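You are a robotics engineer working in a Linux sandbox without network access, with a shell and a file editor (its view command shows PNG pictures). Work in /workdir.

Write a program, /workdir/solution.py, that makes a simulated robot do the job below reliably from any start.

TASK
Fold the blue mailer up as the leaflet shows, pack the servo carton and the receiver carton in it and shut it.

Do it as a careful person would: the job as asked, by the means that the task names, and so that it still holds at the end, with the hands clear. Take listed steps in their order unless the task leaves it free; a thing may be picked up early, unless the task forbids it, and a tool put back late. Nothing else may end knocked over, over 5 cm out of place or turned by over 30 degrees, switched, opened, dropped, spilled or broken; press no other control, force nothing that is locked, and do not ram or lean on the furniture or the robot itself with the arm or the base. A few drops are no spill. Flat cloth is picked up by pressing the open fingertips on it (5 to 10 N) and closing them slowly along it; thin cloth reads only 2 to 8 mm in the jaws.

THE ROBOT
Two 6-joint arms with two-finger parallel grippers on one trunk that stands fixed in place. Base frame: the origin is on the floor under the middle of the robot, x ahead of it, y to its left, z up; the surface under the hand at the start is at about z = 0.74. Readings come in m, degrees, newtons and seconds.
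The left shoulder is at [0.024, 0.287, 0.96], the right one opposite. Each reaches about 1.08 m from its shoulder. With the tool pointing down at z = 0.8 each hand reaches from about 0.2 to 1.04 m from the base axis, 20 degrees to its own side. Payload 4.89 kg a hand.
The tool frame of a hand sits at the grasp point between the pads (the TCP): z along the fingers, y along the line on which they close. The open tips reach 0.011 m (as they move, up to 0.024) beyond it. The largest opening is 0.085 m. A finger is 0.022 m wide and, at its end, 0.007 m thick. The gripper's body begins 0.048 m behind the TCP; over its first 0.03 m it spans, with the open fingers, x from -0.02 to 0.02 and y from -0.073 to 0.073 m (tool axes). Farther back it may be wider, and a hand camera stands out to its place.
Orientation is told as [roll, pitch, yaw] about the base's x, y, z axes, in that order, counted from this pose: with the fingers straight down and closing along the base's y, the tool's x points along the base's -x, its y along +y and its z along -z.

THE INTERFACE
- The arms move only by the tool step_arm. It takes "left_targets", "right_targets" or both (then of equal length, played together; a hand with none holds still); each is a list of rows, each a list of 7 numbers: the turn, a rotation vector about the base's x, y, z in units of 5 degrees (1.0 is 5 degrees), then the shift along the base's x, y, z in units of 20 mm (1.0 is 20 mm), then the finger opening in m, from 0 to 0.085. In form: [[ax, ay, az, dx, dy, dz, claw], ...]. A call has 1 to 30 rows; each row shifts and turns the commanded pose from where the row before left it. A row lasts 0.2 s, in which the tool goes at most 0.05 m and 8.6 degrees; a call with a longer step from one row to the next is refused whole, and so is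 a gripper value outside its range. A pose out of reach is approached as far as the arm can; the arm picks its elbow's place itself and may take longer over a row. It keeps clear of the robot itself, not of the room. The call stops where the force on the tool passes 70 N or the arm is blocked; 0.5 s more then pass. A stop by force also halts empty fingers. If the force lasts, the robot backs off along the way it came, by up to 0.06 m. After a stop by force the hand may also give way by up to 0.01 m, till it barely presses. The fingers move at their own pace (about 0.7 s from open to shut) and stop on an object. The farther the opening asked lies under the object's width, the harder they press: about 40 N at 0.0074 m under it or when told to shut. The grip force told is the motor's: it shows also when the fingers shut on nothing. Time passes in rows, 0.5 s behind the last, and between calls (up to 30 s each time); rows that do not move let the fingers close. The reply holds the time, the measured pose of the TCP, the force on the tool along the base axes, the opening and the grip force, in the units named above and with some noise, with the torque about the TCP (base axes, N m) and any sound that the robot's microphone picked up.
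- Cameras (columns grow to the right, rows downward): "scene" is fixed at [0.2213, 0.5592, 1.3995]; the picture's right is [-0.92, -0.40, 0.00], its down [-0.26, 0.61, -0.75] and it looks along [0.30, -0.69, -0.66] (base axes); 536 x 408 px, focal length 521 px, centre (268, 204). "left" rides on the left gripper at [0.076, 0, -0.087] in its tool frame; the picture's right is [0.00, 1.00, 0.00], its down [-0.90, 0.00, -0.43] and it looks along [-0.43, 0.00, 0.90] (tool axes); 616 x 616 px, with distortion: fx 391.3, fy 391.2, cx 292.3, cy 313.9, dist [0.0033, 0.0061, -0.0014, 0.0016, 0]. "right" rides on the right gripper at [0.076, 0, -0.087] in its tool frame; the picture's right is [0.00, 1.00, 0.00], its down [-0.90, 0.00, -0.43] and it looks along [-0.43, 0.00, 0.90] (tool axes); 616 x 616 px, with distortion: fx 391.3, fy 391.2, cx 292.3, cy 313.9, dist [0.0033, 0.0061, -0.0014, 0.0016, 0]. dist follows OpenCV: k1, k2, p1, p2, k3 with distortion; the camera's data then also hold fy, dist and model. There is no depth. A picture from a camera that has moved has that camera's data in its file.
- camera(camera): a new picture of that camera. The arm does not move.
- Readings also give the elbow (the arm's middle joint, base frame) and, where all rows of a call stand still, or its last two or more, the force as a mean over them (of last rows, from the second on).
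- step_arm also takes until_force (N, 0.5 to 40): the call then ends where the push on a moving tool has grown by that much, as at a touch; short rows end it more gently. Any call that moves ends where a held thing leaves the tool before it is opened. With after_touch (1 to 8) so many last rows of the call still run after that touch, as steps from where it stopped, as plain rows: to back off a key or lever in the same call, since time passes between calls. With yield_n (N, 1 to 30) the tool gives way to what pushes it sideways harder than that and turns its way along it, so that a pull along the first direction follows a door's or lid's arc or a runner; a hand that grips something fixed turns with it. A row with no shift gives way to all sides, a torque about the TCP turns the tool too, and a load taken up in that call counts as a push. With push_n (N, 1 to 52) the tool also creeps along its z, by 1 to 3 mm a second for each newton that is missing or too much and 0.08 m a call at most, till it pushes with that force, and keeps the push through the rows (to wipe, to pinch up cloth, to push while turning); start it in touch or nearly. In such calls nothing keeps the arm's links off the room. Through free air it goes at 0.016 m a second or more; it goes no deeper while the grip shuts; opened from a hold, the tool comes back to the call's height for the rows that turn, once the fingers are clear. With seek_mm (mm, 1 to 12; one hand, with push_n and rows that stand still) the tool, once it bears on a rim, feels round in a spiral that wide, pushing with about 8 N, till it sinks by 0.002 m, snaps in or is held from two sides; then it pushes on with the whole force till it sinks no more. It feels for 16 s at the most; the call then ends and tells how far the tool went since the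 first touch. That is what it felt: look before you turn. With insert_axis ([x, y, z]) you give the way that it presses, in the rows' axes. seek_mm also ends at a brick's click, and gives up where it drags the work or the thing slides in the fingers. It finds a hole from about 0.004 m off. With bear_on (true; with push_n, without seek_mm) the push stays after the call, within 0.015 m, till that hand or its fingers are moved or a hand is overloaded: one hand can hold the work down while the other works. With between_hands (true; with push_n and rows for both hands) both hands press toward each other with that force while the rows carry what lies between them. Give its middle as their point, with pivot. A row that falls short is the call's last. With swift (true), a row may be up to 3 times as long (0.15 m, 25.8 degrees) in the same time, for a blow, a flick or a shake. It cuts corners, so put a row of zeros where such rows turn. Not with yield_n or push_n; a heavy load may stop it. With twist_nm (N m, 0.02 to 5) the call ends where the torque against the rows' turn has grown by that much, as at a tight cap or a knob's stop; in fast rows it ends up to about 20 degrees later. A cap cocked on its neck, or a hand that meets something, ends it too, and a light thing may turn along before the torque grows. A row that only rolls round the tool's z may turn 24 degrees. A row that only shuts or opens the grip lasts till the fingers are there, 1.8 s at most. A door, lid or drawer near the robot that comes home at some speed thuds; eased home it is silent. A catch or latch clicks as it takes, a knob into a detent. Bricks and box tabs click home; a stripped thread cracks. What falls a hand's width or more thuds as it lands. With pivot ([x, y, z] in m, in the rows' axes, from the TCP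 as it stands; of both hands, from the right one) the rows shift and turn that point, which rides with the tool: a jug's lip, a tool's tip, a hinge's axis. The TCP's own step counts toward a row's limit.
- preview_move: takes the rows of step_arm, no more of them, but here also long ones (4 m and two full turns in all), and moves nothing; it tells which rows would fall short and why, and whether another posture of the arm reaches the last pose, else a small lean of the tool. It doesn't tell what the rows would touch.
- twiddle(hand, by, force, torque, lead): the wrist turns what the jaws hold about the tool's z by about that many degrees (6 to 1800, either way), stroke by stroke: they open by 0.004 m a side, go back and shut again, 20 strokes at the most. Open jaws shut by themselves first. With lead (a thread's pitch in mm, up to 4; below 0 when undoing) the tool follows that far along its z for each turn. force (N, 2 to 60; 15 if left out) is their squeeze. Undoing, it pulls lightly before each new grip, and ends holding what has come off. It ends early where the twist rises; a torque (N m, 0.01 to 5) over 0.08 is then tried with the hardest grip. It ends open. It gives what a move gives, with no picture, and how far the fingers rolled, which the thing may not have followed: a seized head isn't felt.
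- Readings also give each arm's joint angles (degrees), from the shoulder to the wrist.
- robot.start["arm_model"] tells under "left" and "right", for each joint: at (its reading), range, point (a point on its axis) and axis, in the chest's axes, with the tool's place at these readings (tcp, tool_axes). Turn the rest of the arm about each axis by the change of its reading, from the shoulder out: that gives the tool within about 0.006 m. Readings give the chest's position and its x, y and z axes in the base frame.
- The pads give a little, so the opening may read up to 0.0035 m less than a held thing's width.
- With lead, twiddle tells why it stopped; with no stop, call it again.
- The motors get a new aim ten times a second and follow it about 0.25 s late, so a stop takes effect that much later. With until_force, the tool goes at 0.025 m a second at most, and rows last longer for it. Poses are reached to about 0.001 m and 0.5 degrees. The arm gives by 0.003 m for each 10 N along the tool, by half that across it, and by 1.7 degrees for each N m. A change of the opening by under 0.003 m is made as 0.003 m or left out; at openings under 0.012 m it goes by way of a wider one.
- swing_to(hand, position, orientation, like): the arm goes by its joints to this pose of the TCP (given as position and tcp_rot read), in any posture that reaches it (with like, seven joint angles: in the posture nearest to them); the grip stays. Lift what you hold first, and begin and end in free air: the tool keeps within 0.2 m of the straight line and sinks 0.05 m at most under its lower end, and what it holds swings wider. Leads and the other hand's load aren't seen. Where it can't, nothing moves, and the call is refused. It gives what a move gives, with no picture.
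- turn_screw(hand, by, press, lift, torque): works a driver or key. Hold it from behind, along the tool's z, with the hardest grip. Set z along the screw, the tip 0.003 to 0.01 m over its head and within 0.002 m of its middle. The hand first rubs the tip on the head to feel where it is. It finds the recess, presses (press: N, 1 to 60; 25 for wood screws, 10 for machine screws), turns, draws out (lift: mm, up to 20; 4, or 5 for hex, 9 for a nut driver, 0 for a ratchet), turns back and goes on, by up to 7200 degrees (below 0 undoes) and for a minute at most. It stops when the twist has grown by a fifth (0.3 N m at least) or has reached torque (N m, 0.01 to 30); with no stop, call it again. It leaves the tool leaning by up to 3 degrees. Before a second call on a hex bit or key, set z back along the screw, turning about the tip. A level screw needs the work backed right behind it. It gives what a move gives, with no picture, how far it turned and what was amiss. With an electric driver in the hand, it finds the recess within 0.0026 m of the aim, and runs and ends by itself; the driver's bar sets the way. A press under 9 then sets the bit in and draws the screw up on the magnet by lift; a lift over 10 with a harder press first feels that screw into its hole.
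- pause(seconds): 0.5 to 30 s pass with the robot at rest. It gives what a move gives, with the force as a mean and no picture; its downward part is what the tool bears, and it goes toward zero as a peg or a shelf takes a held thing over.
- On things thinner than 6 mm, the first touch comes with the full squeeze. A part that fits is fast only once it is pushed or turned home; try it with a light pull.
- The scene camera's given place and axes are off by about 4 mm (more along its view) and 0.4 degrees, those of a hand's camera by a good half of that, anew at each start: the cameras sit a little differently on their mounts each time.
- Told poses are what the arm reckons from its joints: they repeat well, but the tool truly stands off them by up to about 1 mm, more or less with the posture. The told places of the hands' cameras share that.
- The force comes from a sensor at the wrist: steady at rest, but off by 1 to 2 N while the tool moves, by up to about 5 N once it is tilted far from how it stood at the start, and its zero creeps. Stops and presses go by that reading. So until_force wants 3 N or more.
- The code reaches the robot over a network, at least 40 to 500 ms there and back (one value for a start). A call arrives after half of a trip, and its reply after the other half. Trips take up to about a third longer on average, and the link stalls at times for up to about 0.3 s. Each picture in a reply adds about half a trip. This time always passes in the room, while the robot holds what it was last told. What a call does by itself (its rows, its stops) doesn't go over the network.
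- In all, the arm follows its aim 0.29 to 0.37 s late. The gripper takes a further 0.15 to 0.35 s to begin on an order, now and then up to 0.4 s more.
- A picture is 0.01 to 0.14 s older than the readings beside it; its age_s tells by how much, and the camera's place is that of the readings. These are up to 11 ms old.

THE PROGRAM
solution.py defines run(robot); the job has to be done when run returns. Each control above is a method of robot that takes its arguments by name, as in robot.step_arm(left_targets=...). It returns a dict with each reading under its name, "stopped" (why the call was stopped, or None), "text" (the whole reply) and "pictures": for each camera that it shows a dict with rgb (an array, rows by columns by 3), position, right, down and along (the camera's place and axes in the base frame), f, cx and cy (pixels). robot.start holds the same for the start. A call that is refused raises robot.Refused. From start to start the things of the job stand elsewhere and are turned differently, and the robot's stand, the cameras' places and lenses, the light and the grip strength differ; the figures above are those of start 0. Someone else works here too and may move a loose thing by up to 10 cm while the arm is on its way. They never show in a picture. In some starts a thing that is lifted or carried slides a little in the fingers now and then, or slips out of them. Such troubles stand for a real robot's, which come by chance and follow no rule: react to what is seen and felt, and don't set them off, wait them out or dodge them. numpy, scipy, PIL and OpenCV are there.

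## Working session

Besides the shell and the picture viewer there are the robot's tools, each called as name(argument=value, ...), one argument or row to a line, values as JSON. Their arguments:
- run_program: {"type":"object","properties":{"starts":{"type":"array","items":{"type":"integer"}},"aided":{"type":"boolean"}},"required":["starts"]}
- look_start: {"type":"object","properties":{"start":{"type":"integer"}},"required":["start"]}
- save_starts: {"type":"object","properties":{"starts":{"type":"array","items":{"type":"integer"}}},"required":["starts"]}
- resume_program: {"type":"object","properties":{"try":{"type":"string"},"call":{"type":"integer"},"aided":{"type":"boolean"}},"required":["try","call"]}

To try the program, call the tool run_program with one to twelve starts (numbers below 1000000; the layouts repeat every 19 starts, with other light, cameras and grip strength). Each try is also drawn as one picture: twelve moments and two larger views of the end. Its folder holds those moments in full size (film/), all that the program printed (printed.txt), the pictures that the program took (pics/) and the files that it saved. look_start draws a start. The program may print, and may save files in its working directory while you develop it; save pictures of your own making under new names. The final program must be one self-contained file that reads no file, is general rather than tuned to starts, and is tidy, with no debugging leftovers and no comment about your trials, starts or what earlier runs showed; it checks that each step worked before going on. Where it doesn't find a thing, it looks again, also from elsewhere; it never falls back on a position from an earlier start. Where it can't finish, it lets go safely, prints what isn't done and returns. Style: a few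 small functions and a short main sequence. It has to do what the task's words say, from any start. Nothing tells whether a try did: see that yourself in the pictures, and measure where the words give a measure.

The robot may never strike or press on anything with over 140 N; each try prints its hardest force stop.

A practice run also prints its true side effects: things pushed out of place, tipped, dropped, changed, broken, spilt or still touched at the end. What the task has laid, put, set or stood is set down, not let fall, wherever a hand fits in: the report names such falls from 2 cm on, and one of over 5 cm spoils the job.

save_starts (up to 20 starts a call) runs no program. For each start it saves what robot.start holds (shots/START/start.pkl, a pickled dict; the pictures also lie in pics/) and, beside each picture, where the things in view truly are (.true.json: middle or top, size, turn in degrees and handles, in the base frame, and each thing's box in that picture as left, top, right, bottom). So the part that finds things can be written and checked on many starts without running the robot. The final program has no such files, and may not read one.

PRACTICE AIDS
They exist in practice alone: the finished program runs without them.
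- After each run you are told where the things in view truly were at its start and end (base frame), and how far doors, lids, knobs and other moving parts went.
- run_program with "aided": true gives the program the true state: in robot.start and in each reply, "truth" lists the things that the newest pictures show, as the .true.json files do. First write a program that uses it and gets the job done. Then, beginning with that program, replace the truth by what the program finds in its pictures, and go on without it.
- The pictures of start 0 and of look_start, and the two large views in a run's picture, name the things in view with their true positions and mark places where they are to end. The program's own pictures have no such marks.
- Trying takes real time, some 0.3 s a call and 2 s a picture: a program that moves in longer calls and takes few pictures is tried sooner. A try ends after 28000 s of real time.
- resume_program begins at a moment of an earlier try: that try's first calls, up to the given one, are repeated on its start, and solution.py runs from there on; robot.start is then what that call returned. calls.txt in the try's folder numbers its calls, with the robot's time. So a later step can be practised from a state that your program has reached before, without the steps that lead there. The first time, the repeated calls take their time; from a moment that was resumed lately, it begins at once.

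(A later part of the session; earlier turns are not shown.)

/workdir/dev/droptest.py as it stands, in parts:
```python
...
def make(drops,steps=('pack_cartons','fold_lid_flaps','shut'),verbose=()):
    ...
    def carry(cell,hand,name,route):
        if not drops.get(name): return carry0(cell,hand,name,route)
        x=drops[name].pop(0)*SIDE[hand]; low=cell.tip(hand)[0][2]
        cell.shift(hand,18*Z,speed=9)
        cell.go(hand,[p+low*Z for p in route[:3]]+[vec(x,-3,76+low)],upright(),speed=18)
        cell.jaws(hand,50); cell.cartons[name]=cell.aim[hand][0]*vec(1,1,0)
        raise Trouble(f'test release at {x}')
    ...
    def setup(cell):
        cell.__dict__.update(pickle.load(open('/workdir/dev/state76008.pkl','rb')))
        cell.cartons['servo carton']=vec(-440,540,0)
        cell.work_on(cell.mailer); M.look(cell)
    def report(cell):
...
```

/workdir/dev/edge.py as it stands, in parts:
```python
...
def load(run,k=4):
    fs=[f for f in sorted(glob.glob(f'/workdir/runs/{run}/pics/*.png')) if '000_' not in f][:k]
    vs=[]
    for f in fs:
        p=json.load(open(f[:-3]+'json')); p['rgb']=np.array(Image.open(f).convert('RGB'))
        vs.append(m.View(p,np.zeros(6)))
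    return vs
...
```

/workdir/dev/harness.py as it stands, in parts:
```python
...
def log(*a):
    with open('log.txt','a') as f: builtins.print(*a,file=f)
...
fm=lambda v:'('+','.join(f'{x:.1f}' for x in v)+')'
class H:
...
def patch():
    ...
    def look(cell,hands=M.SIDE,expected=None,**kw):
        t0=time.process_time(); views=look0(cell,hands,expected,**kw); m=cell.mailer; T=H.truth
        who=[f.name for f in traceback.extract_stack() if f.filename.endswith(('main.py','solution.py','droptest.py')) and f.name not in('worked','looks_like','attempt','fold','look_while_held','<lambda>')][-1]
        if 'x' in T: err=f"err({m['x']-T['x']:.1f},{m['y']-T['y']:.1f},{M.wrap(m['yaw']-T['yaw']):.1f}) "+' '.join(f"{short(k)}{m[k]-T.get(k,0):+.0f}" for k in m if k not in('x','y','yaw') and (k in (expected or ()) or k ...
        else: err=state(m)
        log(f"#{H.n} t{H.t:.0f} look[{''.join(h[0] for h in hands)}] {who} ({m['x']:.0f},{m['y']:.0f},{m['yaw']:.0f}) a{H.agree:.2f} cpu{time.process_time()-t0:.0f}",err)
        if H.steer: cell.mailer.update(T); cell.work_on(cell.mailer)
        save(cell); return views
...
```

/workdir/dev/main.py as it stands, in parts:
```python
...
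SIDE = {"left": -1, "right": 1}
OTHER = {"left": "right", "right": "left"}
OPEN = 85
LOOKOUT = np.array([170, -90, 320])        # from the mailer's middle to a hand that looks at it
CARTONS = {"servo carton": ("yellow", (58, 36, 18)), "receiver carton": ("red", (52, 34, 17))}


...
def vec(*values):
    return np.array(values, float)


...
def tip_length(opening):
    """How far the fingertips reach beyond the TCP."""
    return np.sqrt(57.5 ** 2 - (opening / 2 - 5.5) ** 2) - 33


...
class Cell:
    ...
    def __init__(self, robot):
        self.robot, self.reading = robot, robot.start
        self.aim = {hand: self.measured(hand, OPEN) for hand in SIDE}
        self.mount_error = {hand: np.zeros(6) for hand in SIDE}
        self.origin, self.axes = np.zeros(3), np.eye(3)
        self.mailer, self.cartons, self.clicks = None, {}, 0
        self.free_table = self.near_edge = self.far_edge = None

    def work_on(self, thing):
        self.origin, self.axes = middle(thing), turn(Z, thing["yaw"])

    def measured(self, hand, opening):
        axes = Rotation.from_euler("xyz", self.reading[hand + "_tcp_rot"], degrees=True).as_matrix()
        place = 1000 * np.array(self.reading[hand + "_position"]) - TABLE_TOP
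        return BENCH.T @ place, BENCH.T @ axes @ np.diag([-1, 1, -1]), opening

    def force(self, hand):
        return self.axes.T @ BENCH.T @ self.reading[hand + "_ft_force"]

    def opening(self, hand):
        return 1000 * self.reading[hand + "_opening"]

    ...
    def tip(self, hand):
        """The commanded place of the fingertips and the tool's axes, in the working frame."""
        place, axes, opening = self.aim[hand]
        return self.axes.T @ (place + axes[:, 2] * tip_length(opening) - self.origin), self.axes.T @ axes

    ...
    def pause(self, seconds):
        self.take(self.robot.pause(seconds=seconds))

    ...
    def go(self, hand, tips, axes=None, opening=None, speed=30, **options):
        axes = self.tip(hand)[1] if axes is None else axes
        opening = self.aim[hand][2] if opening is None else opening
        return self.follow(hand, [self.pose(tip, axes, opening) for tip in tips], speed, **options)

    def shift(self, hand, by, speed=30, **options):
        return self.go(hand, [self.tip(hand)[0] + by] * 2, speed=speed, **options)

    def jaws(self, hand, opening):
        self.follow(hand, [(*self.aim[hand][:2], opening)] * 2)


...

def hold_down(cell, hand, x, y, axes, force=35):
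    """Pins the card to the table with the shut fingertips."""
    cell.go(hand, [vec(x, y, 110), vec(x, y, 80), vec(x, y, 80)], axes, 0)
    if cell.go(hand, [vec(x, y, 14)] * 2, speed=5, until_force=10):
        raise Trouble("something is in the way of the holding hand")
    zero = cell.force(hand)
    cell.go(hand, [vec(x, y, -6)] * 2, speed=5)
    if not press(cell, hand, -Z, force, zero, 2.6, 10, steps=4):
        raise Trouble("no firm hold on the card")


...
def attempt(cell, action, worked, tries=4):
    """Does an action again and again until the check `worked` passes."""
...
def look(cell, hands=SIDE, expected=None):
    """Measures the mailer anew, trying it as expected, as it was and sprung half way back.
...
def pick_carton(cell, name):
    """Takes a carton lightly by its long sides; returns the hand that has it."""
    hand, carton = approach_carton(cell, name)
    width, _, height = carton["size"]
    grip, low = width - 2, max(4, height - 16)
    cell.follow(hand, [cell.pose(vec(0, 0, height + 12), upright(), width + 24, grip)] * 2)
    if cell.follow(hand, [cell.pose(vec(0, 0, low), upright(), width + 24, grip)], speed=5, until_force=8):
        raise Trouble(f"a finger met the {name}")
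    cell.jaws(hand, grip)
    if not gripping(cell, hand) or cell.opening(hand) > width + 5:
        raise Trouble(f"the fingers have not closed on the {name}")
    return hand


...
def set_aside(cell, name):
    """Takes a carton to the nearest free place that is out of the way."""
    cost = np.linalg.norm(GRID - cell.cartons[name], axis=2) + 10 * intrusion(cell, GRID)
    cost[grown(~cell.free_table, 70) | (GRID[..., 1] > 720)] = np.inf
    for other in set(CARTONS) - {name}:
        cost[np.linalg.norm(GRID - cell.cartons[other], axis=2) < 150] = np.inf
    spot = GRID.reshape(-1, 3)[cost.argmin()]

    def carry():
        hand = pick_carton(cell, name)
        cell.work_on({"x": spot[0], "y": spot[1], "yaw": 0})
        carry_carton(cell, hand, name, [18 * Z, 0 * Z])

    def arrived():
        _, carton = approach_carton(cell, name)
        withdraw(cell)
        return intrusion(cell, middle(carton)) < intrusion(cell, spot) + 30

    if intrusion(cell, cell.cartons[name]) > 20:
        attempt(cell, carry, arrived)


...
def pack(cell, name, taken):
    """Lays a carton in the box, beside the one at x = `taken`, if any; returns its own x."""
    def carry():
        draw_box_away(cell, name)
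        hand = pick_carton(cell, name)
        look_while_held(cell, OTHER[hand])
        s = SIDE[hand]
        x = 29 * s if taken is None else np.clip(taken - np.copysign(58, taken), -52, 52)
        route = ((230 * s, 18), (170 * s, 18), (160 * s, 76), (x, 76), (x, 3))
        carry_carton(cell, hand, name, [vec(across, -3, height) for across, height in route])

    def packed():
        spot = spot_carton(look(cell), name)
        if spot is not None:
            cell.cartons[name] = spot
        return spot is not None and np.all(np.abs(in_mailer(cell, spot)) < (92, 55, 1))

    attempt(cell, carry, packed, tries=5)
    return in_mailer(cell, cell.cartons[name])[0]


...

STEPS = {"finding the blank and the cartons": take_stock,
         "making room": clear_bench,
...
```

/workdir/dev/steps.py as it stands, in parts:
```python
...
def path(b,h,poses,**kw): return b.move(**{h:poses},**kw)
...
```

resume_program(
  try="065_start76008",
  call=305,
  aided=true,
)

```text
start 76008: the program ran to its end; ended at 1077 s after 209 calls; force stops 0; side effects: none; picture: runs/069_start76008/film.png
truly, at the start (base frame, m): blue mailer middle [0.493, -0.086, 0.741], turned -86.0 degrees; servo carton middle [0.538, 0.316, 0.749], turned -128.0 degrees; blue mailer inside top [0.497, -0.086, 0.743], turned -86.0 degrees; receiver carton middle [0.676, -0.319, 0.748], turned 12.0 degrees; blue mailer left lid wing middle [0.66, 0.036, 0.741], turned to 0.0 degrees (shut 90.0, open 0.0); blue mailer left back ear middle [0.571, 0.04, 0.741], turned to 0.0 degrees (shut 90.0, open 0.0); blue mailer left inner wall middle [0.479, 0.113, 0.741], turned to 0.0 degrees (shut 90.0, open 0.0); blue mailer left wall top middle [0.482, 0.079, 0.741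], turned to 0.0 degrees (shut 90.0, open 0.0); blue mailer left outer wall middle [0.484, 0.044, 0.741], turned to -0.0 degrees (shut 90.0, open 0.0); blue mailer right inner wall middle [0.507, -0.284, 0.741], turned to 0.0 degrees (shut 90.0, open 0.0); blue mailer right wall top middle [0.505, -0.25, 0.741], turned to 0.0 degrees (shut 90.0, open 0.0); blue mailer right back ear middle [0.588, -0.199, 0.741], turned to 0.0 degrees (shut 90.0, open 0.0); blue mailer right lid wing middle [0.675, -0.184, 0.741], turned to 0.0 degrees (shut 90.0, open 0.0); blue mailer tuck flap middle [0.75, -0.068, 0.741], turned to -0.0 degrees (shut 90.0, open 0.0); blue mailer lid middle [0.667, -0.074, 0.741], turned to -0.0 degrees (shut 90.0, open 0.0); blue mailer right outer wall middle [0.502, -0.216, 0.741], turned to -0.0 degrees (shut 90.0, open 0.0)
truly, at the end (base frame, m): blue mailer middle [0.549, 0.01, 0.741], turned -86.0 degrees; blue mailer right wall top middle [0.557, -0.085, 0.804], turned to 92.1 degrees (shut 90.0, open 0.0); blue mailer left wall top middle [0.542, 0.104, 0.804], turned to 90.6 degrees (shut 90.0, open 0.0); blue mailer right outer wall middle [0.557, -0.089, 0.773], turned to 89.6 degrees (shut 90.0, open 0.0); blue mailer left outer wall middle [0.542, 0.108, 0.773], turned to 89.6 degrees (shut 90.0, open 0.0); blue mailer right lid wing middle [0.557, -0.076, 0.779], turned to 91.7 degrees (shut 90.0, open 0.0); blue mailer right inner wall middle [0.556, -0.082, 0.773], turned to 87.2 degrees (shut 90.0, open 0.0); blue mailer left lid wing middle [0.544, 0.095, 0.779], turned to 94.4 degrees (shut 90.0, open 0.0); blue mailer lid middle [0.55, 0.01, 0.802], turned to 91.2 degrees (shut 90.0, open 0.0); blue mailer front wall middle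 [0.493, 0.005, 0.773], turned to 89.2 degrees (shut 90.0, open 0.0); blue mailer tuck flap middle [0.496, 0.005, 0.772], turned to 88.4 degrees (shut 90.0, open 0.0); blue mailer back wall middle [0.605, 0.014, 0.773], turned to 91.2 degrees (shut 90.0, open 0.0); leaflet middle [0.923, -0.154, 0.873], turned -88.0 degrees
truly, parts that move: blue mailer left lid wing turns from 90 (shut) to 0 (open) degrees: 0 at the start, 0 to 161.5 on the way, 94.4 at the end; blue mailer left back ear turns from 90 (shut) to 0 (open) degrees: 0 at the start, 0 to 0 on the way, 0 at the end; blue mailer left inner wall turns from 90 (shut) to 0 (open) degrees: 0 at the start, 0 to 88.8 on the way, 88.8 at the end; blue mailer left wall top turns from 90 (shut) to 0 (open) degrees: 0 at the start, 0 to 92.9 on the way, 90.6 at the end; blue mailer left outer wall turns from 90 (shut) to 0 (open) degrees: -0 at the start, -0 to 90.3 on the way, 89.6 at the end; blue mailer right inner wall turns from 90 (shut) to 0 (open) degrees: 0 at the start, 0 to 87.2 on the way, 87.2 at the end; blue mailer right wall top turns from 90 (shut) to 0 (open) degrees: 0 at the start, 0 to 93.5 on the way, 92.1 at the end; blue mailer right back ear turns from 90 (shut) to 0 (open) degrees: 0 at the start, 0 to 89.8 on the way, 89.5 at the end
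A step failed at 719 s: test release at -104.
A step failed at 752 s: test release at -86.
A step failed at 824 s: test release at 72.
A step failed at 851 s: stopped in row 8 (right hand): the held thing left the tool; the commanded pose is now the measured one.
```

```bash
cd /workdir; cp dev/main.py solution.py; cut -c1-200 runs/069_start76008/log.txt | grep -v "hold_side_wall\|fold_lid_flaps ("
```

```text
#5 t686 look[lr] setup (-7,551,3) a0.99 cpu0 err(-2.2,0.6,0.0) front-2 back-0 | front=89 back=89
== #5 t686 real3 done 
#7 servo carton (36, 58, 18) a0.96 cpu0 err(-1.3,1.3,1) true(-441.0,534.0,9.0,0.0,0.0)
#9 servo carton (36, 58, 18) a0.96 cpu0 err(-1.1,1.3,1) true(-441.0,534.0,9.0,0.0,0.0)
#16 t702 look[r] carry (-6,552,3) a0.99 cpu0 err(-1.2,1.2,0.3) front-2 back+1 | front=89 back=89
   #18 pack>carry ['stopped in row 7 (left hand): the held thing left the tool; the commanded pose is now the measured one']
!! #21 Trouble test release at -104 in carry
#27 t719 look[lr] packed (-7,551,3) a0.99 cpu0 err(-1.8,0.7,0.1) front-2 back+0 | front=89 back=89
#29 servo carton (36, 58, 18) a0.96 cpu0 err(-0.7,1.1,-0) true(-360.0,535.0,9.0,1.0,0.0)
#31 servo carton (36, 58, 18) a0.97 cpu0 err(-0.6,1.1,-0) true(-360.0,535.0,9.0,1.0,0.0)
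#38 t735 look[r] carry (-6,552,3) a0.99 cpu0 err(-1.3,1.1,0.3) front-2 back+1 | front=89 back=89
   #39 pack>carry ['stopped in row 3 (left hand): the held thing left the tool; the commanded pose is now the measured one']
!! #42 Trouble test release at -86 in carry
#48 t752 look[lr] packed (-7,551,3) a0.99 cpu0 err(-2.0,0.6,0.0) front-2 back+0 | front=89 back=89
#50 servo carton (36, 58, 18) a0.95 cpu0 err(-1.4,0.3,2) true(-359.0,537.0,9.0,-1.0,0.0)
#52 servo carton (36, 58, 18) a0.97 cpu0 err(-1.0,0.3,1) true(-359.0,537.0,9.0,-1.0,0.0)
#59 t767 look[r] carry (-7,552,3) a0.99 cpu0 err(-1.5,1.0,0.3) front-2 back+1 | front=89 back=89
#69 t788 look[lr] packed (-7,552,3) a0.98 cpu0 err(-2.2,1.0,0.0) front-2 back+0 | front=89 back=89
#71 receiver carton (34, 52, 17) a0.97 cpu0 err(-0.9,0.4,1) true(410.0,699.0,8.0,0.0,0.0)
#73 receiver carton (34, 52, 17) a0.97 cpu0 err(-0.8,0.4,1) true(410.0,699.0,8.0,0.0,0.0)
#80 t805 look[l] carry (-5,551,4) a0.96 cpu0 err(-0.1,-0.0,0.5) front-2 back-3 | front=89 back=89
   #82 pack>carry ['stopped in row 5 (right hand): the held thing left the tool; the commanded pose is now the measured one']
!! #85 Trouble test release at 72 in carry
#91 t824 look[lr] packed (-7,551,3) a0.98 cpu0 err(-2.3,0.8,-0.0) front-2 back+0 | front=89 back=89
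#93 receiver carton (34, 52, 17) a0.97 cpu0 err(-0.3,0.1,0) true(396.0,690.0,8.0,1.0,0.0)
#95 receiver carton (34, 52, 17) a0.97 cpu0 err(-0.2,0.1,1) true(396.0,690.0,8.0,1.0,0.0)
#102 t839 look[l] carry (-5,550,4) a0.96 cpu0 err(0.1,-0.1,0.6) front-2 back-3 | front=89 back=89
   #104 carry>carry_carton ['stopped in row 8 (right hand): the held thing left the tool; the commanded pose is now the measured one']
!! #104 Trouble stopped in row 8 (right hand): the held thing left the tool; the commanded pose is now the measured one in move
#110 t851 look[lr] packed (-7,552,3) a0.98 cpu0 err(-2.1,1.0,0.0) front-2 back+0 | front=89 back=89
#112 receiver carton (34, 52, 17) a0.98 cpu0 err(-0.1,0.6,-0) true(337.0,645.0,8.0,2.0,0.0)
#114 receiver carton (34, 52, 17) a0.98 cpu0 err(-0.2,0.7,1) true(337.0,645.0,8.0,2.0,0.0)
#121 t866 look[l] carry (-5,550,4) a0.95 cpu0 err(0.3,-0.7,0.7) front-2 back-3 | front=89 back=89
#131 t887 look[lr] packed (-7,552,3) a0.97 cpu0 err(-2.1,0.9,0.2) front-2 back+0 | front=89 back=89
== #131 t887 real88 done pack_cartons
   true servo carton (-30.1,-4.0,12.0) (3.0,0.0)
   true receiver carton (24.9,-4.1,11.0) (3.0,0.0)
== #131 t887 real88 done 
== #190 t1024 real178 done fold_lid_flaps
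   true servo carton (-31.2,-4.1,12.0) (4.0,0.0)
   true receiver carton (25.1,-3.3,11.0) (4.0,0.0)
== #190 t1024 real178 done 
 #193 close_lid [l F(-0.3,-2.8,0.4)] r(-0.1,70.3,206.0) F(-0.5,0.3,1.1) o60.4 g0 Lw=94 Rw=92 Rt=92 Lt=91 Rs=90 Ls=90 Ri=87 Li=89 tuck=51 front=90 back=89
 #194 close_lid [l F(0.1,-2.6,0.5)] r(0.4,-13.0,82.7) F(0.7,1.0,6.9) o53.2 g6 Lw=94 Rw=92 Rt=92 Lt=91 Rs=90 Ls=90 Ri=87 Li=89 tuck=126 lid=59 front=90 back=91
 #195 close_lid [l F(-0.1,-2.6,0.7)] r(0.6,-18.8,77.8) F(-1.6,3.0,4.9) o62.0 g6 Lw=94 Rw=92 Rt=92 Lt=91 Rs=90 Ls=90 Ri=87 Li=89 tuck=110 lid=65 front=90 back=91
 #196 close_lid [l F(-0.1,-2.7,0.5)] r(0.6,-34.8,63.6) F(-0.4,1.1,5.3) o85.6 g0 Lw=94 Rw=92 Rt=92 Lt=91 Rs=90 Ls=90 Ri=87 Li=89 tuck=89 lid=91 front=89 back=91
 #197 press [l F(0.0,-2.3,0.4)] r(0.5,-33.7,62.7) F(0.7,1.5,7.8) o85.6 g1 Lw=94 Rw=92 Rt=92 Lt=91 Rs=90 Ls=90 Ri=87 Li=89 tuck=88 lid=91 front=89 back=91
 #198 press [l F(0.2,-2.3,0.8)] r(0.4,-32.7,62.0) F(-0.1,2.1,10.1) o86.0 g0 Lw=94 Rw=92 Rt=92 Lt=91 Rs=90 Ls=90 Ri=87 Li=89 tuck=88 lid=91 front=89 back=91
 #199 press [l F(-0.0,-2.8,0.4)] r(0.1,-32.0,61.4) F(2.1,3.4,12.4) o86.4 g1 Lw=94 Rw=92 Rt=92 Lt=91 Rs=90 Ls=90 Ri=87 Li=89 tuck=88 lid=91 front=89 back=91
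 #200 press [l F(-0.1,-2.3,0.5)] r(0.1,-32.3,61.2) F(1.6,4.0,13.3) o86.0 g2 Lw=94 Rw=92 Rt=92 Lt=91 Rs=90 Ls=90 Ri=87 Li=89 tuck=88 lid=91 front=89 back=91
 #201 press [l F(0.0,-2.5,0.4)] r(-0.0,-32.3,61.2) F(1.6,3.9,13.5) o86.0 g1 Lw=94 Rw=92 Rt=92 Lt=91 Rs=90 Ls=90 Ri=87 Li=89 tuck=88 lid=91 front=89 back=91
 #202 pause l(0.4,64.1,30.6) F(-0.2,-2.5,0.5) o0.0 g18 r(-0.0,-32.3,61.2) F(1.1,4.0,13.2) o86.0 g1 Lw=94 Rw=92 Rt=92 Lt=91 Rs=90 Ls=90 Ri=87 Li=89 tuck=88 lid=91 front=89 back=91
 #203 close_lid [l F(-0.1,-2.7,0.4)] r(0.0,-35.0,94.1) F(-0.3,0.5,0.1) o85.2 g0 Lw=94 Rw=92 Rt=92 Lt=91 Rs=90 Ls=90 Ri=87 Li=89 tuck=88 lid=91 front=89 back=91
#209 t1077 look[lr] shut (-11,550,5) a0.99 cpu2 err(-1.3,0.8,0.3) front-2 back+1 tuck+2 lid-1 | tuck=88 lid=91 front=89 back=91
== #209 t1077 real204 done shut
END Lw=94 Rw=92 Rt=92 Lt=91 Rs=90 Ls=90 Ri=87 Li=89 tuck=88 lid=91 front=89 back=91 Rbe=90
   true servo carton (-31.4,-4.7,12.0) (4.0,0.0)
   true receiver carton (25.8,-4.3,11.0) (4.0,0.0)
== #209 t1077 real204 done 
```

```bash
cd /workdir/dev; cat > sliptest.py <<'E'
import pickle,harness,main as M
from main import *
from harness import H,log,fm
def setup(cell):
    cell.__dict__.update(pickle.load(open('/workdir/dev/state76008.pkl','rb')))
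    cell.cartons['servo carton']=vec(-440,540,0)
    cell.work_on(cell.mailer)
def test(cell):
    name='servo carton'
    for k in range(6):
        hand=pick_carton(cell,name); spot=cell.cartons[name]
        def rep(tag):
            t=H.cartons[name]; p,R,_=cell.measured(hand,0); tip=p+R[:,2]*tip_length(cell.opening(hand))
            log(f' {tag} t{H.t:.1f} o{cell.opening(hand):.1f} g{cell.reading[hand+"_finger_force"]:.1f} Fz{cell.force(hand)[2]:.1f} tipz{tip[2]:.1f} rel',fm(vec(*t[:3])-tip),f'tilt{t[4]:.0f}')
        rep('grip')
        if k%2: cell.pause(8); rep('waited')
        cell.work_on({'x':spot[0],'y':spot[1],'yaw':0}); d=1 if spot[0]<-380 else -1
        try:
            cell.shift(hand,18*Z,speed=9,resumes=0); rep('lift')
            for i in range(2): cell.shift(hand,d*60*X,speed=18,resumes=0); rep('carry')
            cell.shift(hand,-19*Z,speed=4,resumes=0); rep('down')
        except Trouble: rep('lost')
        cell.cartons[name]=cell.aim[hand][0]*vec(1,1,0)
        cell.jaws(hand,55); cell.shift(hand,90*Z)
run=lambda robot: harness.run(robot,steps=[setup,test])
E
cat > ../solution.py <<'E'
import sys; sys.path.insert(0,'/workdir/dev')
from sliptest import run
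E
```

```text
(no output)
```

resume_program(
  try="065_start76008",
  call=305,
  aided=true,
)

```text
start 76008: the program ran to its end; ended at 819 s after 78 calls; force stops 0; side effects: none; picture: runs/070_start76008/film.png
truly, at the start (base frame, m): blue mailer middle [0.493, -0.086, 0.741], turned -86.0 degrees; servo carton middle [0.538, 0.316, 0.749], turned -128.0 degrees; blue mailer inside top [0.497, -0.086, 0.743], turned -86.0 degrees; receiver carton middle [0.676, -0.319, 0.748], turned 12.0 degrees; blue mailer left lid wing middle [0.66, 0.036, 0.741], turned to 0.0 degrees (shut 90.0, open 0.0); blue mailer left back ear middle [0.571, 0.04, 0.741], turned to 0.0 degrees (shut 90.0, open 0.0); blue mailer left inner wall middle [0.479, 0.113, 0.741], turned to 0.0 degrees (shut 90.0, open 0.0); blue mailer left wall top middle [0.482, 0.079, 0.741], turned to 0.0 degrees (shut 90.0, open 0.0); blue mailer left outer wall middle [0.484, 0.044, 0.741], turned to -0.0 degrees (shut 90.0, open 0.0); blue mailer right inner wall middle [0.507, -0.284, 0.741], turned to 0.0 degrees (shut 90.0, open 0.0); blue mailer right wall top middle [0.505, -0.25, 0.741], turned to 0.0 degrees (shut 90.0, open 0.0); blue mailer right back ear middle [0.588, -0.199, 0.741], turned to 0.0 degrees (shut 90.0, open 0.0); blue mailer right lid wing middle [0.675, -0.184, 0.741], turned to 0.0 degrees (shut 90.0, open 0.0); blue mailer tuck flap middle [0.75, -0.068, 0.741], turned to -0.0 degrees (shut 90.0, open 0.0); blue mailer lid middle [0.667, -0.074, 0.741], turned to -0.0 degrees (shut 90.0, open 0.0); blue mailer right outer wall middle [0.502, -0.216, 0.741], turned to -0.0 degrees (shut 90.0, open 0.0)
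truly, at the end (base frame, m): blue mailer middle [0.551, 0.005, 0.741], turned -87.0 degrees; servo carton middle [0.533, 0.331, 0.749], turned -178.0 degrees; receiver carton middle [0.699, -0.41, 0.748], turned 0.0 degrees; blue mailer right lid wing middle [0.614, -0.102, 0.86], turned to 0.1 degrees (shut 90.0, open 0.0); blue mailer left lid wing middle [0.602, 0.119, 0.86], turned to 0.8 degrees (shut 90.0, open 0.0); blue mailer left wall top middle [0.546, 0.1, 0.804], turned to 92.9 degrees (shut 90.0, open 0.0); blue mailer left outer wall middle [0.545, 0.104, 0.773], turned to 89.6 degrees (shut 90.0, open 0.0); blue mailer right wall top middle [0.556, -0.09, 0.804], turned to 93.5 degrees (shut 90.0, open 0.0); blue mailer right outer wall middle [0.556, -0.093, 0.773], turned to 89.6 degrees (shut 90.0, open 0.0); blue mailer right inner wall middle [0.556, -0.086, 0.773], turned to 85.9 degrees (shut 90.0, open 0.0); blue mailer lid middle [0.608, 0.008, 0.859], turned to 0.6 degrees (shut 90.0, open 0.0); blue mailer back wall middle [0.608, 0.008, 0.773], turned to 89.3 degrees (shut 90.0, open 0.0); blue mailer front wall middle [0.494, 0.002, 0.773], turned to 89.4 degrees (shut 90.0, open 0.0); leaflet middle [0.923, -0.154, 0.873], turned -88.0 degrees
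truly, parts that move: blue mailer left lid wing turns from 90 (shut) to 0 (open) degrees: 0 at the start, 0 to 0.8 on the way, 0.8 at the end; blue mailer left back ear turns from 90 (shut) to 0 (open) degrees: 0 at the start, 0 to 0 on the way, 0 at the end; blue mailer left inner wall turns from 90 (shut) to 0 (open) degrees: 0 at the start, 0 to 86.5 on the way, 86.5 at the end; blue mailer left wall top turns from 90 (shut) to 0 (open) degrees: 0 at the start, 0 to 92.9 on the way, 92.9 at the end; blue mailer left outer wall turns from 90 (shut) to 0 (open) degrees: -0 at the start, -0 to 89.6 on the way, 89.6 at the end; blue mailer right inner wall turns from 90 (shut) to 0 (open) degrees: 0 at the start, 0 to 85.9 on the way, 85.9 at the end; blue mailer right wall top turns from 90 (shut) to 0 (open) degrees: 0 at the start, 0 to 93.5 on the way, 93.5 at the end; blue mailer right back ear turns from 90 (shut) to 0 (open) degrees: 0 at the start, 0 to 0 on the way, 0 at the end
```

```bash
cd /workdir; cp dev/main.py solution.py; cut -c1-160 runs/070_start76008/log.txt | grep -v "servo carton"
```

```text
== #0 t680 real0 done 
 grip t690.0 o35.6 g6.0 Fz-0.5 tipz4.2 rel (-0.7,-1.6,4.8) tilt0
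 lift t691.4 o35.6 g6.2 Fz-0.5 tipz22.0 rel (0.2,-1.3,5.0) tilt0
 carry t693.1 o35.6 g5.9 Fz-0.5 tipz22.1 rel (0.0,-1.4,4.9) tilt0
 carry t694.8 o35.6 g6.3 Fz-0.8 tipz22.1 rel (-0.6,-1.2,4.9) tilt0
 down t696.8 o35.6 g6.0 Fz3.2 tipz4.1 rel (-0.8,-1.4,4.9) tilt0
 grip t709.9 o36.0 g5.8 Fz0.6 tipz3.9 rel (-0.2,-0.3,5.1) tilt0
 waited t718.5 o36.0 g5.5 Fz0.6 tipz3.9 rel (-0.2,-0.3,5.1) tilt0
 lift t719.8 o36.0 g5.9 Fz-0.9 tipz22.0 rel (-0.4,-0.6,5.0) tilt0
 carry t721.5 o36.0 g5.8 Fz-0.1 tipz21.7 rel (0.1,-0.8,5.3) tilt0
 carry t723.3 o36.0 g5.7 Fz-0.5 tipz21.9 rel (-0.1,-1.0,5.1) tilt0
 down t725.2 o36.0 g6.0 Fz2.6 tipz4.0 rel (0.2,-0.4,5.0) tilt0
 grip t738.2 o35.6 g6.0 Fz-0.1 tipz4.2 rel (-0.1,-1.3,4.8) tilt0
 lift t739.6 o35.6 g5.7 Fz-0.4 tipz22.0 rel (0.2,-1.2,5.0) tilt0
 carry t741.4 o35.6 g5.6 Fz-0.1 tipz21.7 rel (-0.5,-0.9,4.3) tilt0
 carry t743.1 o35.6 g5.8 Fz-0.3 tipz22.4 rel (0.2,-1.3,4.6) tilt0
 down t745.1 o35.6 g6.1 Fz5.0 tipz4.3 rel (0.1,-1.5,4.7) tilt0
 grip t758.4 o36.0 g5.6 Fz0.4 tipz4.6 rel (-0.5,-1.2,4.4) tilt0
 waited t767.0 o36.0 g5.1 Fz0.2 tipz4.6 rel (-0.5,-1.2,4.4) tilt0
   #49  ['stopped in row 3 (left hand): the held thing left the tool; the commanded pose is now the measured one']
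!! #49 Trouble stopped in row 3 (left hand): the held thing left the tool; the commanded pose is now the measured one in move
 lost t768.5 o34.0 g0.1 Fz-0.2 tipz22.2 rel (-1.1,-1.0,-13.2) tilt0
 grip t780.7 o36.0 g4.2 Fz0.3 tipz4.3 rel (0.2,-0.6,4.7) tilt0
 lift t782.0 o36.0 g3.5 Fz-1.3 tipz22.7 rel (-0.0,-0.4,4.3) tilt0
 carry t783.8 o36.0 g3.6 Fz-0.3 tipz22.2 rel (-0.4,-1.2,4.8) tilt0
 carry t785.5 o36.0 g3.7 Fz-0.1 tipz21.9 rel (0.1,-0.7,5.1) tilt0
 down t787.5 o36.0 g4.0 Fz2.0 tipz4.1 rel (-0.0,-0.7,4.9) tilt0
 grip t800.4 o35.6 g5.8 Fz0.6 tipz4.2 rel (-0.1,-1.1,4.8) tilt0
 waited t809.0 o35.6 g5.3 Fz0.5 tipz4.2 rel (-0.1,-1.1,4.8) tilt0
 lift t810.5 o35.6 g6.2 Fz-0.9 tipz22.4 rel (-0.1,-1.9,4.6) tilt0
 carry t812.3 o35.6 g6.5 Fz-0.5 tipz22.2 rel (0.1,-1.7,4.8) tilt0
 carry t814.0 o35.6 g6.5 Fz-0.3 tipz22.3 rel (-0.5,-1.5,4.7) tilt0
 down t816.0 o35.6 g5.7 Fz2.1 tipz4.2 rel (-0.5,-1.8,4.8) tilt0
== #78 t819 real62 done 
```

```bash
cd /workdir/dev; cat > sliptest.py <<'E'
import pickle,harness,main as M
from main import *
from harness import H,log,fm
def setup(cell):
    cell.__dict__.update(pickle.load(open('/workdir/dev/state76008.pkl','rb')))
    cell.cartons['servo carton']=vec(-440,540,0)
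    cell.work_on(cell.mailer)
def test(cell):
    name='servo carton'
    for k in range(24):
        hand=pick_carton(cell,name); spot=cell.cartons[name]; out=[]
        if k%3: cell.jaws(hand,31)
        def rep(tag):
            t=H.cartons[name]; p,R,_=cell.measured(hand,0); tip=p+R[:,2]*tip_length(cell.opening(hand))
            out.append(f'{tag} o{cell.opening(hand):.1f} g{cell.reading[hand+"_finger_force"]:.1f} z{t[2]-tip[2]:.1f} t{t[4]:.0f}')
        rep('grip')
        cell.work_on({'x':spot[0],'y':spot[1],'yaw':0}); d=1 if spot[0]<-380 else -1
        try:
            cell.shift(hand,18*Z,speed=9,resumes=0)
            cell.go(hand,[vec(d*200,0,22),vec(d*100,0,22)],speed=18,resumes=0); rep('carry')
            cell.shift(hand,-19*Z,speed=4,resumes=0)
        except Trouble: rep('LOST')
        log('R',k,' | '.join(out))
        cell.cartons[name]=cell.aim[hand][0]*vec(1,1,0)
        cell.jaws(hand,55); cell.shift(hand,90*Z)
run=lambda robot: harness.run(robot,steps=[setup,test])
E
cat > ../solution.py <<'E'
import sys; sys.path.insert(0,'/workdir/dev')
from sliptest import run
E
```

```text
(no output)
```

resume_program(
  try="065_start76008",
  call=305,
  aided=true,
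)

```text
start 76008: the program ran to its end; ended at 1197 s after 303 calls; force stops 0; side effects: none; picture: runs/071_start76008/film.png
truly, at the start (base frame, m): blue mailer middle [0.493, -0.086, 0.741], turned -86.0 degrees; servo carton middle [0.538, 0.316, 0.749], turned -128.0 degrees; blue mailer inside top [0.497, -0.086, 0.743], turned -86.0 degrees; receiver carton middle [0.676, -0.319, 0.748], turned 12.0 degrees; blue mailer left lid wing middle [0.66, 0.036, 0.741], turned to 0.0 degrees (shut 90.0, open 0.0); blue mailer left back ear middle [0.571, 0.04, 0.741], turned to 0.0 degrees (shut 90.0, open 0.0); blue mailer left inner wall middle [0.479, 0.113, 0.741], turned to 0.0 degrees (shut 90.0, open 0.0); blue mailer left wall top middle [0.482, 0.079, 0.741], turned to 0.0 degrees (shut 90.0, open 0.0); blue mailer left outer wall middle [0.484, 0.044, 0.741], turned to -0.0 degrees (shut 90.0, open 0.0); blue mailer right inner wall middle [0.507, -0.284, 0.741], turned to 0.0 degrees (shut 90.0, open 0.0); blue mailer right wall top middle [0.505, -0.25, 0.741], turned to 0.0 degrees (shut 90.0, open 0.0); blue mailer right back ear middle [0.588, -0.199, 0.741], turned to 0.0 degrees (shut 90.0, open 0.0); blue mailer right lid wing middle [0.675, -0.184, 0.741], turned to 0.0 degrees (shut 90.0, open 0.0); blue mailer tuck flap middle [0.75, -0.068, 0.741], turned to -0.0 degrees (shut 90.0, open 0.0); blue mailer lid middle [0.667, -0.074, 0.741], turned to -0.0 degrees (shut 90.0, open 0.0); blue mailer right outer wall middle [0.502, -0.216, 0.741], turned to -0.0 degrees (shut 90.0, open 0.0)
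truly, at the end (base frame, m): blue mailer middle [0.551, 0.005, 0.741], turned -87.0 degrees; servo carton middle [0.527, 0.432, 0.749], turned -165.0 degrees; receiver carton middle [0.699, -0.41, 0.748], turned 0.0 degrees; blue mailer right lid wing middle [0.614, -0.102, 0.86], turned to 0.1 degrees (shut 90.0, open 0.0); blue mailer right wall top middle [0.556, -0.09, 0.804], turned to 93.5 degrees (shut 90.0, open 0.0); blue mailer right outer wall middle [0.556, -0.093, 0.773], turned to 89.6 degrees (shut 90.0, open 0.0); blue mailer right inner wall middle [0.556, -0.086, 0.773], turned to 85.9 degrees (shut 90.0, open 0.0); blue mailer lid middle [0.608, 0.008, 0.859], turned to 0.6 degrees (shut 90.0, open 0.0); blue mailer left wall top middle [0.546, 0.1, 0.804], turned to 92.9 degrees (shut 90.0, open 0.0); blue mailer left outer wall middle [0.545, 0.104, 0.773], turned to 89.6 degrees (shut 90.0, open 0.0); blue mailer front wall middle [0.494, 0.002, 0.773], turned to 89.4 degrees (shut 90.0, open 0.0); blue mailer back wall middle [0.608, 0.008, 0.773], turned to 89.3 degrees (shut 90.0, open 0.0); leaflet middle [0.923, -0.154, 0.873], turned -88.0 degrees
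truly, parts that move: blue mailer left lid wing turns from 90 (shut) to 0 (open) degrees: 0 at the start, 0 to 0.8 on the way, 0.8 at the end; blue mailer left back ear turns from 90 (shut) to 0 (open) degrees: 0 at the start, 0 to 0 on the way, 0 at the end; blue mailer left inner wall turns from 90 (shut) to 0 (open) degrees: 0 at the start, 0 to 86.5 on the way, 86.5 at the end; blue mailer left wall top turns from 90 (shut) to 0 (open) degrees: 0 at the start, 0 to 92.9 on the way, 92.9 at the end; blue mailer left outer wall turns from 90 (shut) to 0 (open) degrees: -0 at the start, -0 to 89.6 on the way, 89.6 at the end; blue mailer right inner wall turns from 90 (shut) to 0 (open) degrees: 0 at the start, 0 to 85.9 on the way, 85.9 at the end; blue mailer right wall top turns from 90 (shut) to 0 (open) degrees: 0 at the start, 0 to 93.5 on the way, 93.5 at the end; blue mailer right back ear turns from 90 (shut) to 0 (open) degrees: 0 at the start, 0 to 0 on the way, 0 at the end
```

```bash
cd /workdir; cp dev/main.py solution.py; grep "^R\|EXC" runs/071_start76008/log.txt
```

```text
R 0 grip o36.0 g6.2 z4.7 t0 | carry o36.0 g6.2 z4.7 t0
R 1 grip o36.0 g12.6 z4.5 t0 | carry o36.0 g12.5 z4.1 t0
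R 2 grip o35.6 g14.0 z4.1 t0 | carry o35.6 g13.8 z4.4 t0
R 3 grip o36.0 g5.8 z4.6 t0 | carry o36.0 g6.5 z4.6 t0
R 4 grip o35.6 g12.2 z4.2 t0 | carry o35.6 g12.3 z4.3 t0
R 5 grip o35.6 g13.6 z4.9 t0 | carry o35.6 g14.1 z4.7 t0
R 6 grip o35.6 g5.5 z4.7 t0 | carry o35.6 g5.6 z4.8 t0
R 7 grip o35.6 g12.8 z4.4 t0 | carry o35.6 g12.2 z5.0 t0
R 8 grip o35.6 g12.4 z4.7 t0 | carry o35.6 g13.1 z4.6 t0
R 9 grip o35.6 g6.1 z4.5 t0 | carry o35.6 g5.4 z4.9 t0
R 10 grip o35.6 g12.6 z5.0 t0 | carry o35.6 g12.3 z4.7 t0
R 11 grip o35.6 g14.3 z5.2 t0 | carry o35.6 g14.2 z5.3 t0
R 12 grip o35.6 g5.3 z4.7 t0 | LOST o32.8 g0.1 z-12.8 t0
R 13 grip o35.6 g13.9 z4.2 t0 | carry o35.6 g14.5 z5.0 t0
R 14 grip o35.6 g12.1 z4.1 t0 | carry o35.6 g12.1 z4.0 t0
R 15 grip o36.0 g3.8 z5.5 t0 | carry o36.0 g3.5 z4.8 t0
R 16 grip o35.6 g12.7 z4.2 t0 | carry o35.6 g12.8 z4.2 t0
R 17 grip o35.6 g13.9 z4.7 t0 | carry o35.6 g14.2 z5.0 t0
R 18 grip o36.0 g6.3 z4.2 t0 | carry o36.0 g5.8 z4.6 t0
R 19 grip o35.6 g12.4 z4.5 t0 | carry o35.6 g12.1 z4.6 t0
R 20 grip o35.6 g12.5 z4.1 t1 | carry o35.6 g12.4 z4.5 t0
R 21 grip o36.0 g4.0 z4.4 t0 | carry o36.0 g3.8 z4.2 t0
R 22 grip o35.6 g12.3 z3.9 t0 | carry o35.6 g12.8 z0.7 t1
R 23 grip o35.6 g14.1 z4.4 t0 | carry o35.6 g14.2 z4.3 t0
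```

```bash
cd /workdir/runs; for f in */log.txt; do a=$(grep -h "pick_carton\|carry_carton" $f | grep -o "o3[0-9.]* g[0-9]*" | sort | uniq -c | tr '\n' ' ' | tr -s ' '); b=$(grep -ho "o[0-9]\.[0-9] g[0-9]*" $f | sed 's/.* g//' | sort -n | tail -1); [ -n "$a$b" ] && echo "${f%/*} max$b $a"; done | tail -45 | cut -c1-170
```

```text
041_start1 max  7 o35.6 g4 
042_start1 max  2 o34.6 g0 
043_start1 max  3 o33.5 g8 1 o33.5 g9 2 o35.6 g6 2 o35.6 g7 
044_start1 max33 
045_start16 max22 
045_start9 max24 
049_start13 max41 
049_start4 max27 
050_start0 max40 
050_start3 max33 
050_start6 max15 
051_start1 max33 
051_start2 max29 
051_start3 max37 
051_start6 max18 
052_start6 max17 
055_start6 max16 
056_start12 max37 
056_start16 max28 
056_start3 max38 
056_start5 max45 
056_start6 max20 
056_start7 max22 
056_start8 max26 
056_start9 max41 
057_start10 max30 
057_start11 max40 
057_start15 max32 
057_start17 max23 
057_start28 max30 
057_start31 max26 
067_start76008 max23 
069_start76008 max18 
```

```bash
cd /workdir/dev; python - <<'E'
s=open('main.py').read()
def rep(a,b):
    global s
    assert s.count(a)==1,a
    s=s.replace(a,b)
rep('''OPEN = 85
''','''OPEN = 85
FULL_SQUEEZE = 7.4                         # asked this far under a thing's width, the jaws press their hardest
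CARTON_GRIP = 10
''')
rep('''        self.mailer, self.cartons, self.clicks = None, {}, 0
''','''        self.mailer, self.cartons, self.full_grip, self.clicks = None, {}, {}, 0
''')
rep('''def hold_down(cell''','''def try_grips(cell):
    """Notes how hard each hand can grip, by shutting it on nothing."""
    for hand in SIDE:
        cell.jaws(hand, 0)
        cell.full_grip[hand] = np.clip(cell.reading[hand + "_finger_force"], 12, 45)


def hold_down(cell''')
rep('''    grip, low = width - 2, max(4, height - 16)
''','''    grip, low = width - FULL_SQUEEZE * CARTON_GRIP / cell.full_grip[hand], max(4, height - 16)
''')
rep('''        attempt(cell, carry, arrived)''','''        attempt(cell, carry, arrived, tries=8)''')
rep('''attempt(cell, carry, packed, tries=5)''','''attempt(cell, carry, packed, tries=8)''')
rep('''STEPS = {"finding''','''STEPS = {"trying the grippers": try_grips,
         "finding''')
open('main.py','w').write(s)
d=open('droptest.py').read()
d=d.replace("cell.work_on(cell.mailer); M.look(cell)","cell.work_on(cell.mailer); try_grips(cell); harness.log(cell.full_grip); M.look(cell)")
d=d.replace("speed=9)","speed=9,resumes=0)").replace("speed=18)","speed=18,resumes=0)")
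open('droptest.py','w').write(d)
E
cat > ../solution.py <<'E'
import sys; sys.path.insert(0,'/workdir/dev')
import droptest
run=droptest.make({'servo carton':[104,86],'receiver carton':[71]},verbose=('close_lid','pick_carton'))
E
```

```text
(no output)
```

resume_program(
  try="065_start76008",
  call=305,
  aided=true,
)

```text
start 76008: the program ran to its end; ended at 992 s after 155 calls; force stops 0; side effects: spares servo was dropped, not set down; spares receiver was dropped, not set down; servo carton was let fall 7 cm into its place; receiver carton was let fall 7 cm into its place; picture: runs/072_start76008/film.png
truly, at the start (base frame, m): blue mailer middle [0.493, -0.086, 0.741], turned -86.0 degrees; servo carton middle [0.538, 0.316, 0.749], turned -128.0 degrees; blue mailer inside top [0.497, -0.086, 0.743], turned -86.0 degrees; receiver carton middle [0.676, -0.319, 0.748], turned 12.0 degrees; blue mailer left lid wing middle [0.66, 0.036, 0.741], turned to 0.0 degrees (shut 90.0, open 0.0); blue mailer left back ear middle [0.571, 0.04, 0.741], turned to 0.0 degrees (shut 90.0, open 0.0); blue mailer left inner wall middle [0.479, 0.113, 0.741], turned to 0.0 degrees (shut 90.0, open 0.0); blue mailer left wall top middle [0.482, 0.079, 0.741], turned to 0.0 degrees (shut 90.0, open 0.0); blue mailer left outer wall middle [0.484, 0.044, 0.741], turned to -0.0 degrees (shut 90.0, open 0.0); blue mailer right inner wall middle [0.507, -0.284, 0.741], turned to 0.0 degrees (shut 90.0, open 0.0); blue mailer right wall top middle [0.505, -0.25, 0.741], turned to 0.0 degrees (shut 90.0, open 0.0); blue mailer right back ear middle [0.588, -0.199, 0.741], turned to 0.0 degrees (shut 90.0, open 0.0); blue mailer right lid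 wing middle [0.675, -0.184, 0.741], turned to 0.0 degrees (shut 90.0, open 0.0); blue mailer tuck flap middle [0.75, -0.068, 0.741], turned to -0.0 degrees (shut 90.0, open 0.0); blue mailer lid middle [0.667, -0.074, 0.741], turned to -0.0 degrees (shut 90.0, open 0.0); blue mailer right outer wall middle [0.502, -0.216, 0.741], turned to -0.0 degrees (shut 90.0, open 0.0)
truly, at the end (base frame, m): blue mailer middle [0.548, -0.034, 0.741], turned -86.0 degrees; servo carton middle [0.543, 0.018, 0.752], turned -175.0 degrees; blue mailer right wall top middle [0.556, -0.129, 0.804], turned to 91.1 degrees (shut 90.0, open 0.0); blue mailer left wall top middle [0.541, 0.061, 0.805], turned to 90.3 degrees (shut 90.0, open 0.0); blue mailer right lid wing middle [0.552, -0.12, 0.791], turned to 92.7 degrees (shut 90.0, open 0.0); blue mailer left lid wing middle [0.539, 0.051, 0.791], turned to 93.0 degrees (shut 90.0, open 0.0); blue mailer right outer wall middle [0.556, -0.132, 0.773], turned to 89.6 degrees (shut 90.0, open 0.0); blue mailer left outer wall middle [0.541, 0.064, 0.773], turned to 89.6 degrees (shut 90.0, open 0.0); blue mailer right inner wall middle [0.555, -0.125, 0.773], turned to 88.2 degrees (shut 90.0, open 0.0); blue mailer lid middle [0.549, -0.034, 0.814], turned to 79.0 degrees (shut 90.0, open 0.0); blue mailer tuck flap middle [0.495, -0.038, 0.795], turned to 98.7 degrees (shut 90.0, open 0.0); blue mailer front wall middle [0.492, -0.039, 0.773], turned to 89.3 degrees (shut 90.0, open 0.0); blue mailer back wall middle [0.604, -0.03, 0.773], turned to 91.1 degrees (shut 90.0, open 0.0); leaflet middle [0.923, -0.154, 0.873], turned -88.0 degrees
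truly, parts that move: blue mailer left lid wing turns from 90 (shut) to 0 (open) degrees: 0 at the start, 0 to 159.2 on the way, 93 at the end; blue mailer left back ear turns from 90 (shut) to 0 (open) degrees: 0 at the start, 0 to 0 on the way, 0 at the end; blue mailer left inner wall turns from 90 (shut) to 0 (open) degrees: 0 at the start, 0 to 89 on the way, 89 at the end; blue mailer left wall top turns from 90 (shut) to 0 (open) degrees: 0 at the start, 0 to 92.9 on the way, 90.3 at the end; blue mailer left outer wall turns from 90 (shut) to 0 (open) degrees: -0 at the start, -0 to 90.2 on the way, 89.6 at the end; blue mailer right inner wall turns from 90 (shut) to 0 (open) degrees: 0 at the start, 0 to 88.2 on the way, 88.2 at the end; blue mailer right wall top turns from 90 (shut) to 0 (open) degrees: 0 at the start, 0 to 93.5 on the way, 91.1 at the end; blue mailer right back ear turns from 90 (shut) to 0 (open) degrees: 0 at the start, 0 to 89.8 on the way, 89.5 at the end
A step failed at 721 s: test release at -104.
```

```bash
cd /workdir; cp dev/main.py solution.py; cut -c1-150 runs/072_start76008/log.txt | grep -v "hold_side_wall\|fold_lid_flaps (\|approach_carton\| g0 \| g1 .*pick\| carry (" | sed 's/Lw=.*tuck=/tuck=/'
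```

```text
{'left': np.float64(16.7), 'right': np.float64(18.5)}
#7 t689 look[lr] setup (-7,551,3) a0.99 cpu0 err(-2.2,0.6,-0.1) front-2 back+0 | front=89 back=89
== #7 t689 real4 done 
#9 servo carton (36, 58, 18) a0.96 cpu0 err(-1.2,1.3,1) true(-441.0,534.0,9.0,0.0,0.0)
#11 servo carton (36, 58, 18) a0.97 cpu0 err(-1.2,1.2,0) true(-441.0,534.0,9.0,0.0,0.0)
 #14 pick_carton l(0.3,0.2,3.8) F(-0.4,-0.1,0.4) o35.6 g13 Rt=94 Lt=93 Rs=90 Ls=90 Ri=86 Li=86 front=89 back=89
!! #21 Trouble test release at -104 in carry
#27 t721 look[lr] packed (-7,552,3) a0.99 cpu0 err(-2.0,0.9,-0.1) front-2 back+0 | front=89 back=89
#42 t746 look[lr] draw_box_away (36,554,4) a0.99 cpu0 err(41.0,3.2,0.6) front-2 back+0 | front=89 back=89
#44 servo carton (36, 58, 18) a0.96 cpu0 err(-49.3,-1.6,-6) true(-112.0,542.0,85.0,2.0,0.0)
#46 servo carton (36, 58, 18) a0.96 cpu0 err(-48.8,-1.6,-6) true(-112.0,542.0,85.0,2.0,0.0)
 #49 pick_carton l(-0.3,-0.0,4.4) F(-0.3,0.1,0.4) o35.6 g12 Rt=92 Lt=93 Rs=90 Ls=90 Ri=87 Li=86 front=89 back=89 Rfe=90
!! #56 Trouble test release at -86 in carry
#62 t777 look[lr] packed (36,553,4) a0.98 cpu0 err(-1.3,0.6,0.1) front-2 back+0 | front=89 back=89
#64 receiver carton (34, 52, 17) a0.97 cpu0 err(-1.0,0.5,1) true(410.0,699.0,8.0,0.0,0.0)
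#66 receiver carton (34, 52, 17) a0.97 cpu0 err(-0.8,0.6,1) true(410.0,699.0,8.0,0.0,0.0)
 #69 pick_carton r(0.1,0.2,4.6) F(0.0,0.8,0.9) o33.6 g10 Rt=92 Lt=93 Rs=90 Ls=90 Ri=87 Li=86 front=89
!! #76 Trouble test release at 71 in carry
#82 t809 look[lr] packed (36,553,4) a0.97 cpu0 err(-1.6,0.3,0.1) front-2 back-0 | front=89 back=89
== #82 t809 real62 done pack_cartons
   true servo carton (-48.9,-2.1,12.0) (4.0,0.0)
   true receiver carton (70.3,-3.6,11.0) (7.0,0.0)
== #82 t809 real62 done 
 ~#139 right aim off (0.1,1.6,-0.4) 0.1
== #141 t946 real151 done fold_lid_flaps
   true servo carton (-49.8,-2.7,12.0) (5.0,0.0)
   true receiver carton (69.5,-3.8,11.0) (8.0,0.0)
== #141 t946 real151 done 
 #145 close_lid r(-0.4,-17.1,82.0) F(1.0,-2.4,2.8) o61.2 g2 tuck=110 lid=62 front=90 back=91
 #146 close_lid [l F(0.2,-2.7,1.2)] r(0.1,-20.4,76.9) F(-0.2,-0.5,5.9) o62.4 g5 tuck=108 lid=67 front=
 #147 close_lid [l F(0.4,-2.6,1.1)] r(-0.6,-32.1,69.5) F(0.8,6.1,14.5) o86.4 g2 tuck=98 lid=80 front=8
 #148 pause l(0.1,64.2,30.3) F(-0.0,-2.7,1.5) o0.0 g18 r(-0.8,-32.2,69.4) F(0.2,6.1,13.8) o86.8 g2 Lw=93 Rw=93 Rt=91 Lt=90 Rs=90 Ls=90 Ri=88 Li=89 tuc
#155 t992 look[lr] shut (33,549,5) a0.99 cpu1 err(-1.4,0.5,0.3) front-2 back+1 tuck-9 lid+9 | tuck=99 lid=79 front=89 back=91
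== #155 t992 real174 done shut
END tuck=99 lid=79 front=89 back=91 Rfe=90 Rbe=90
   true servo carton (-51.1,-1.7,12.0) (5.0,0.0)
   true receiver carton (72.1,-3.9,11.0) (8.0,0.0)
== #155 t992 real174 done 
```

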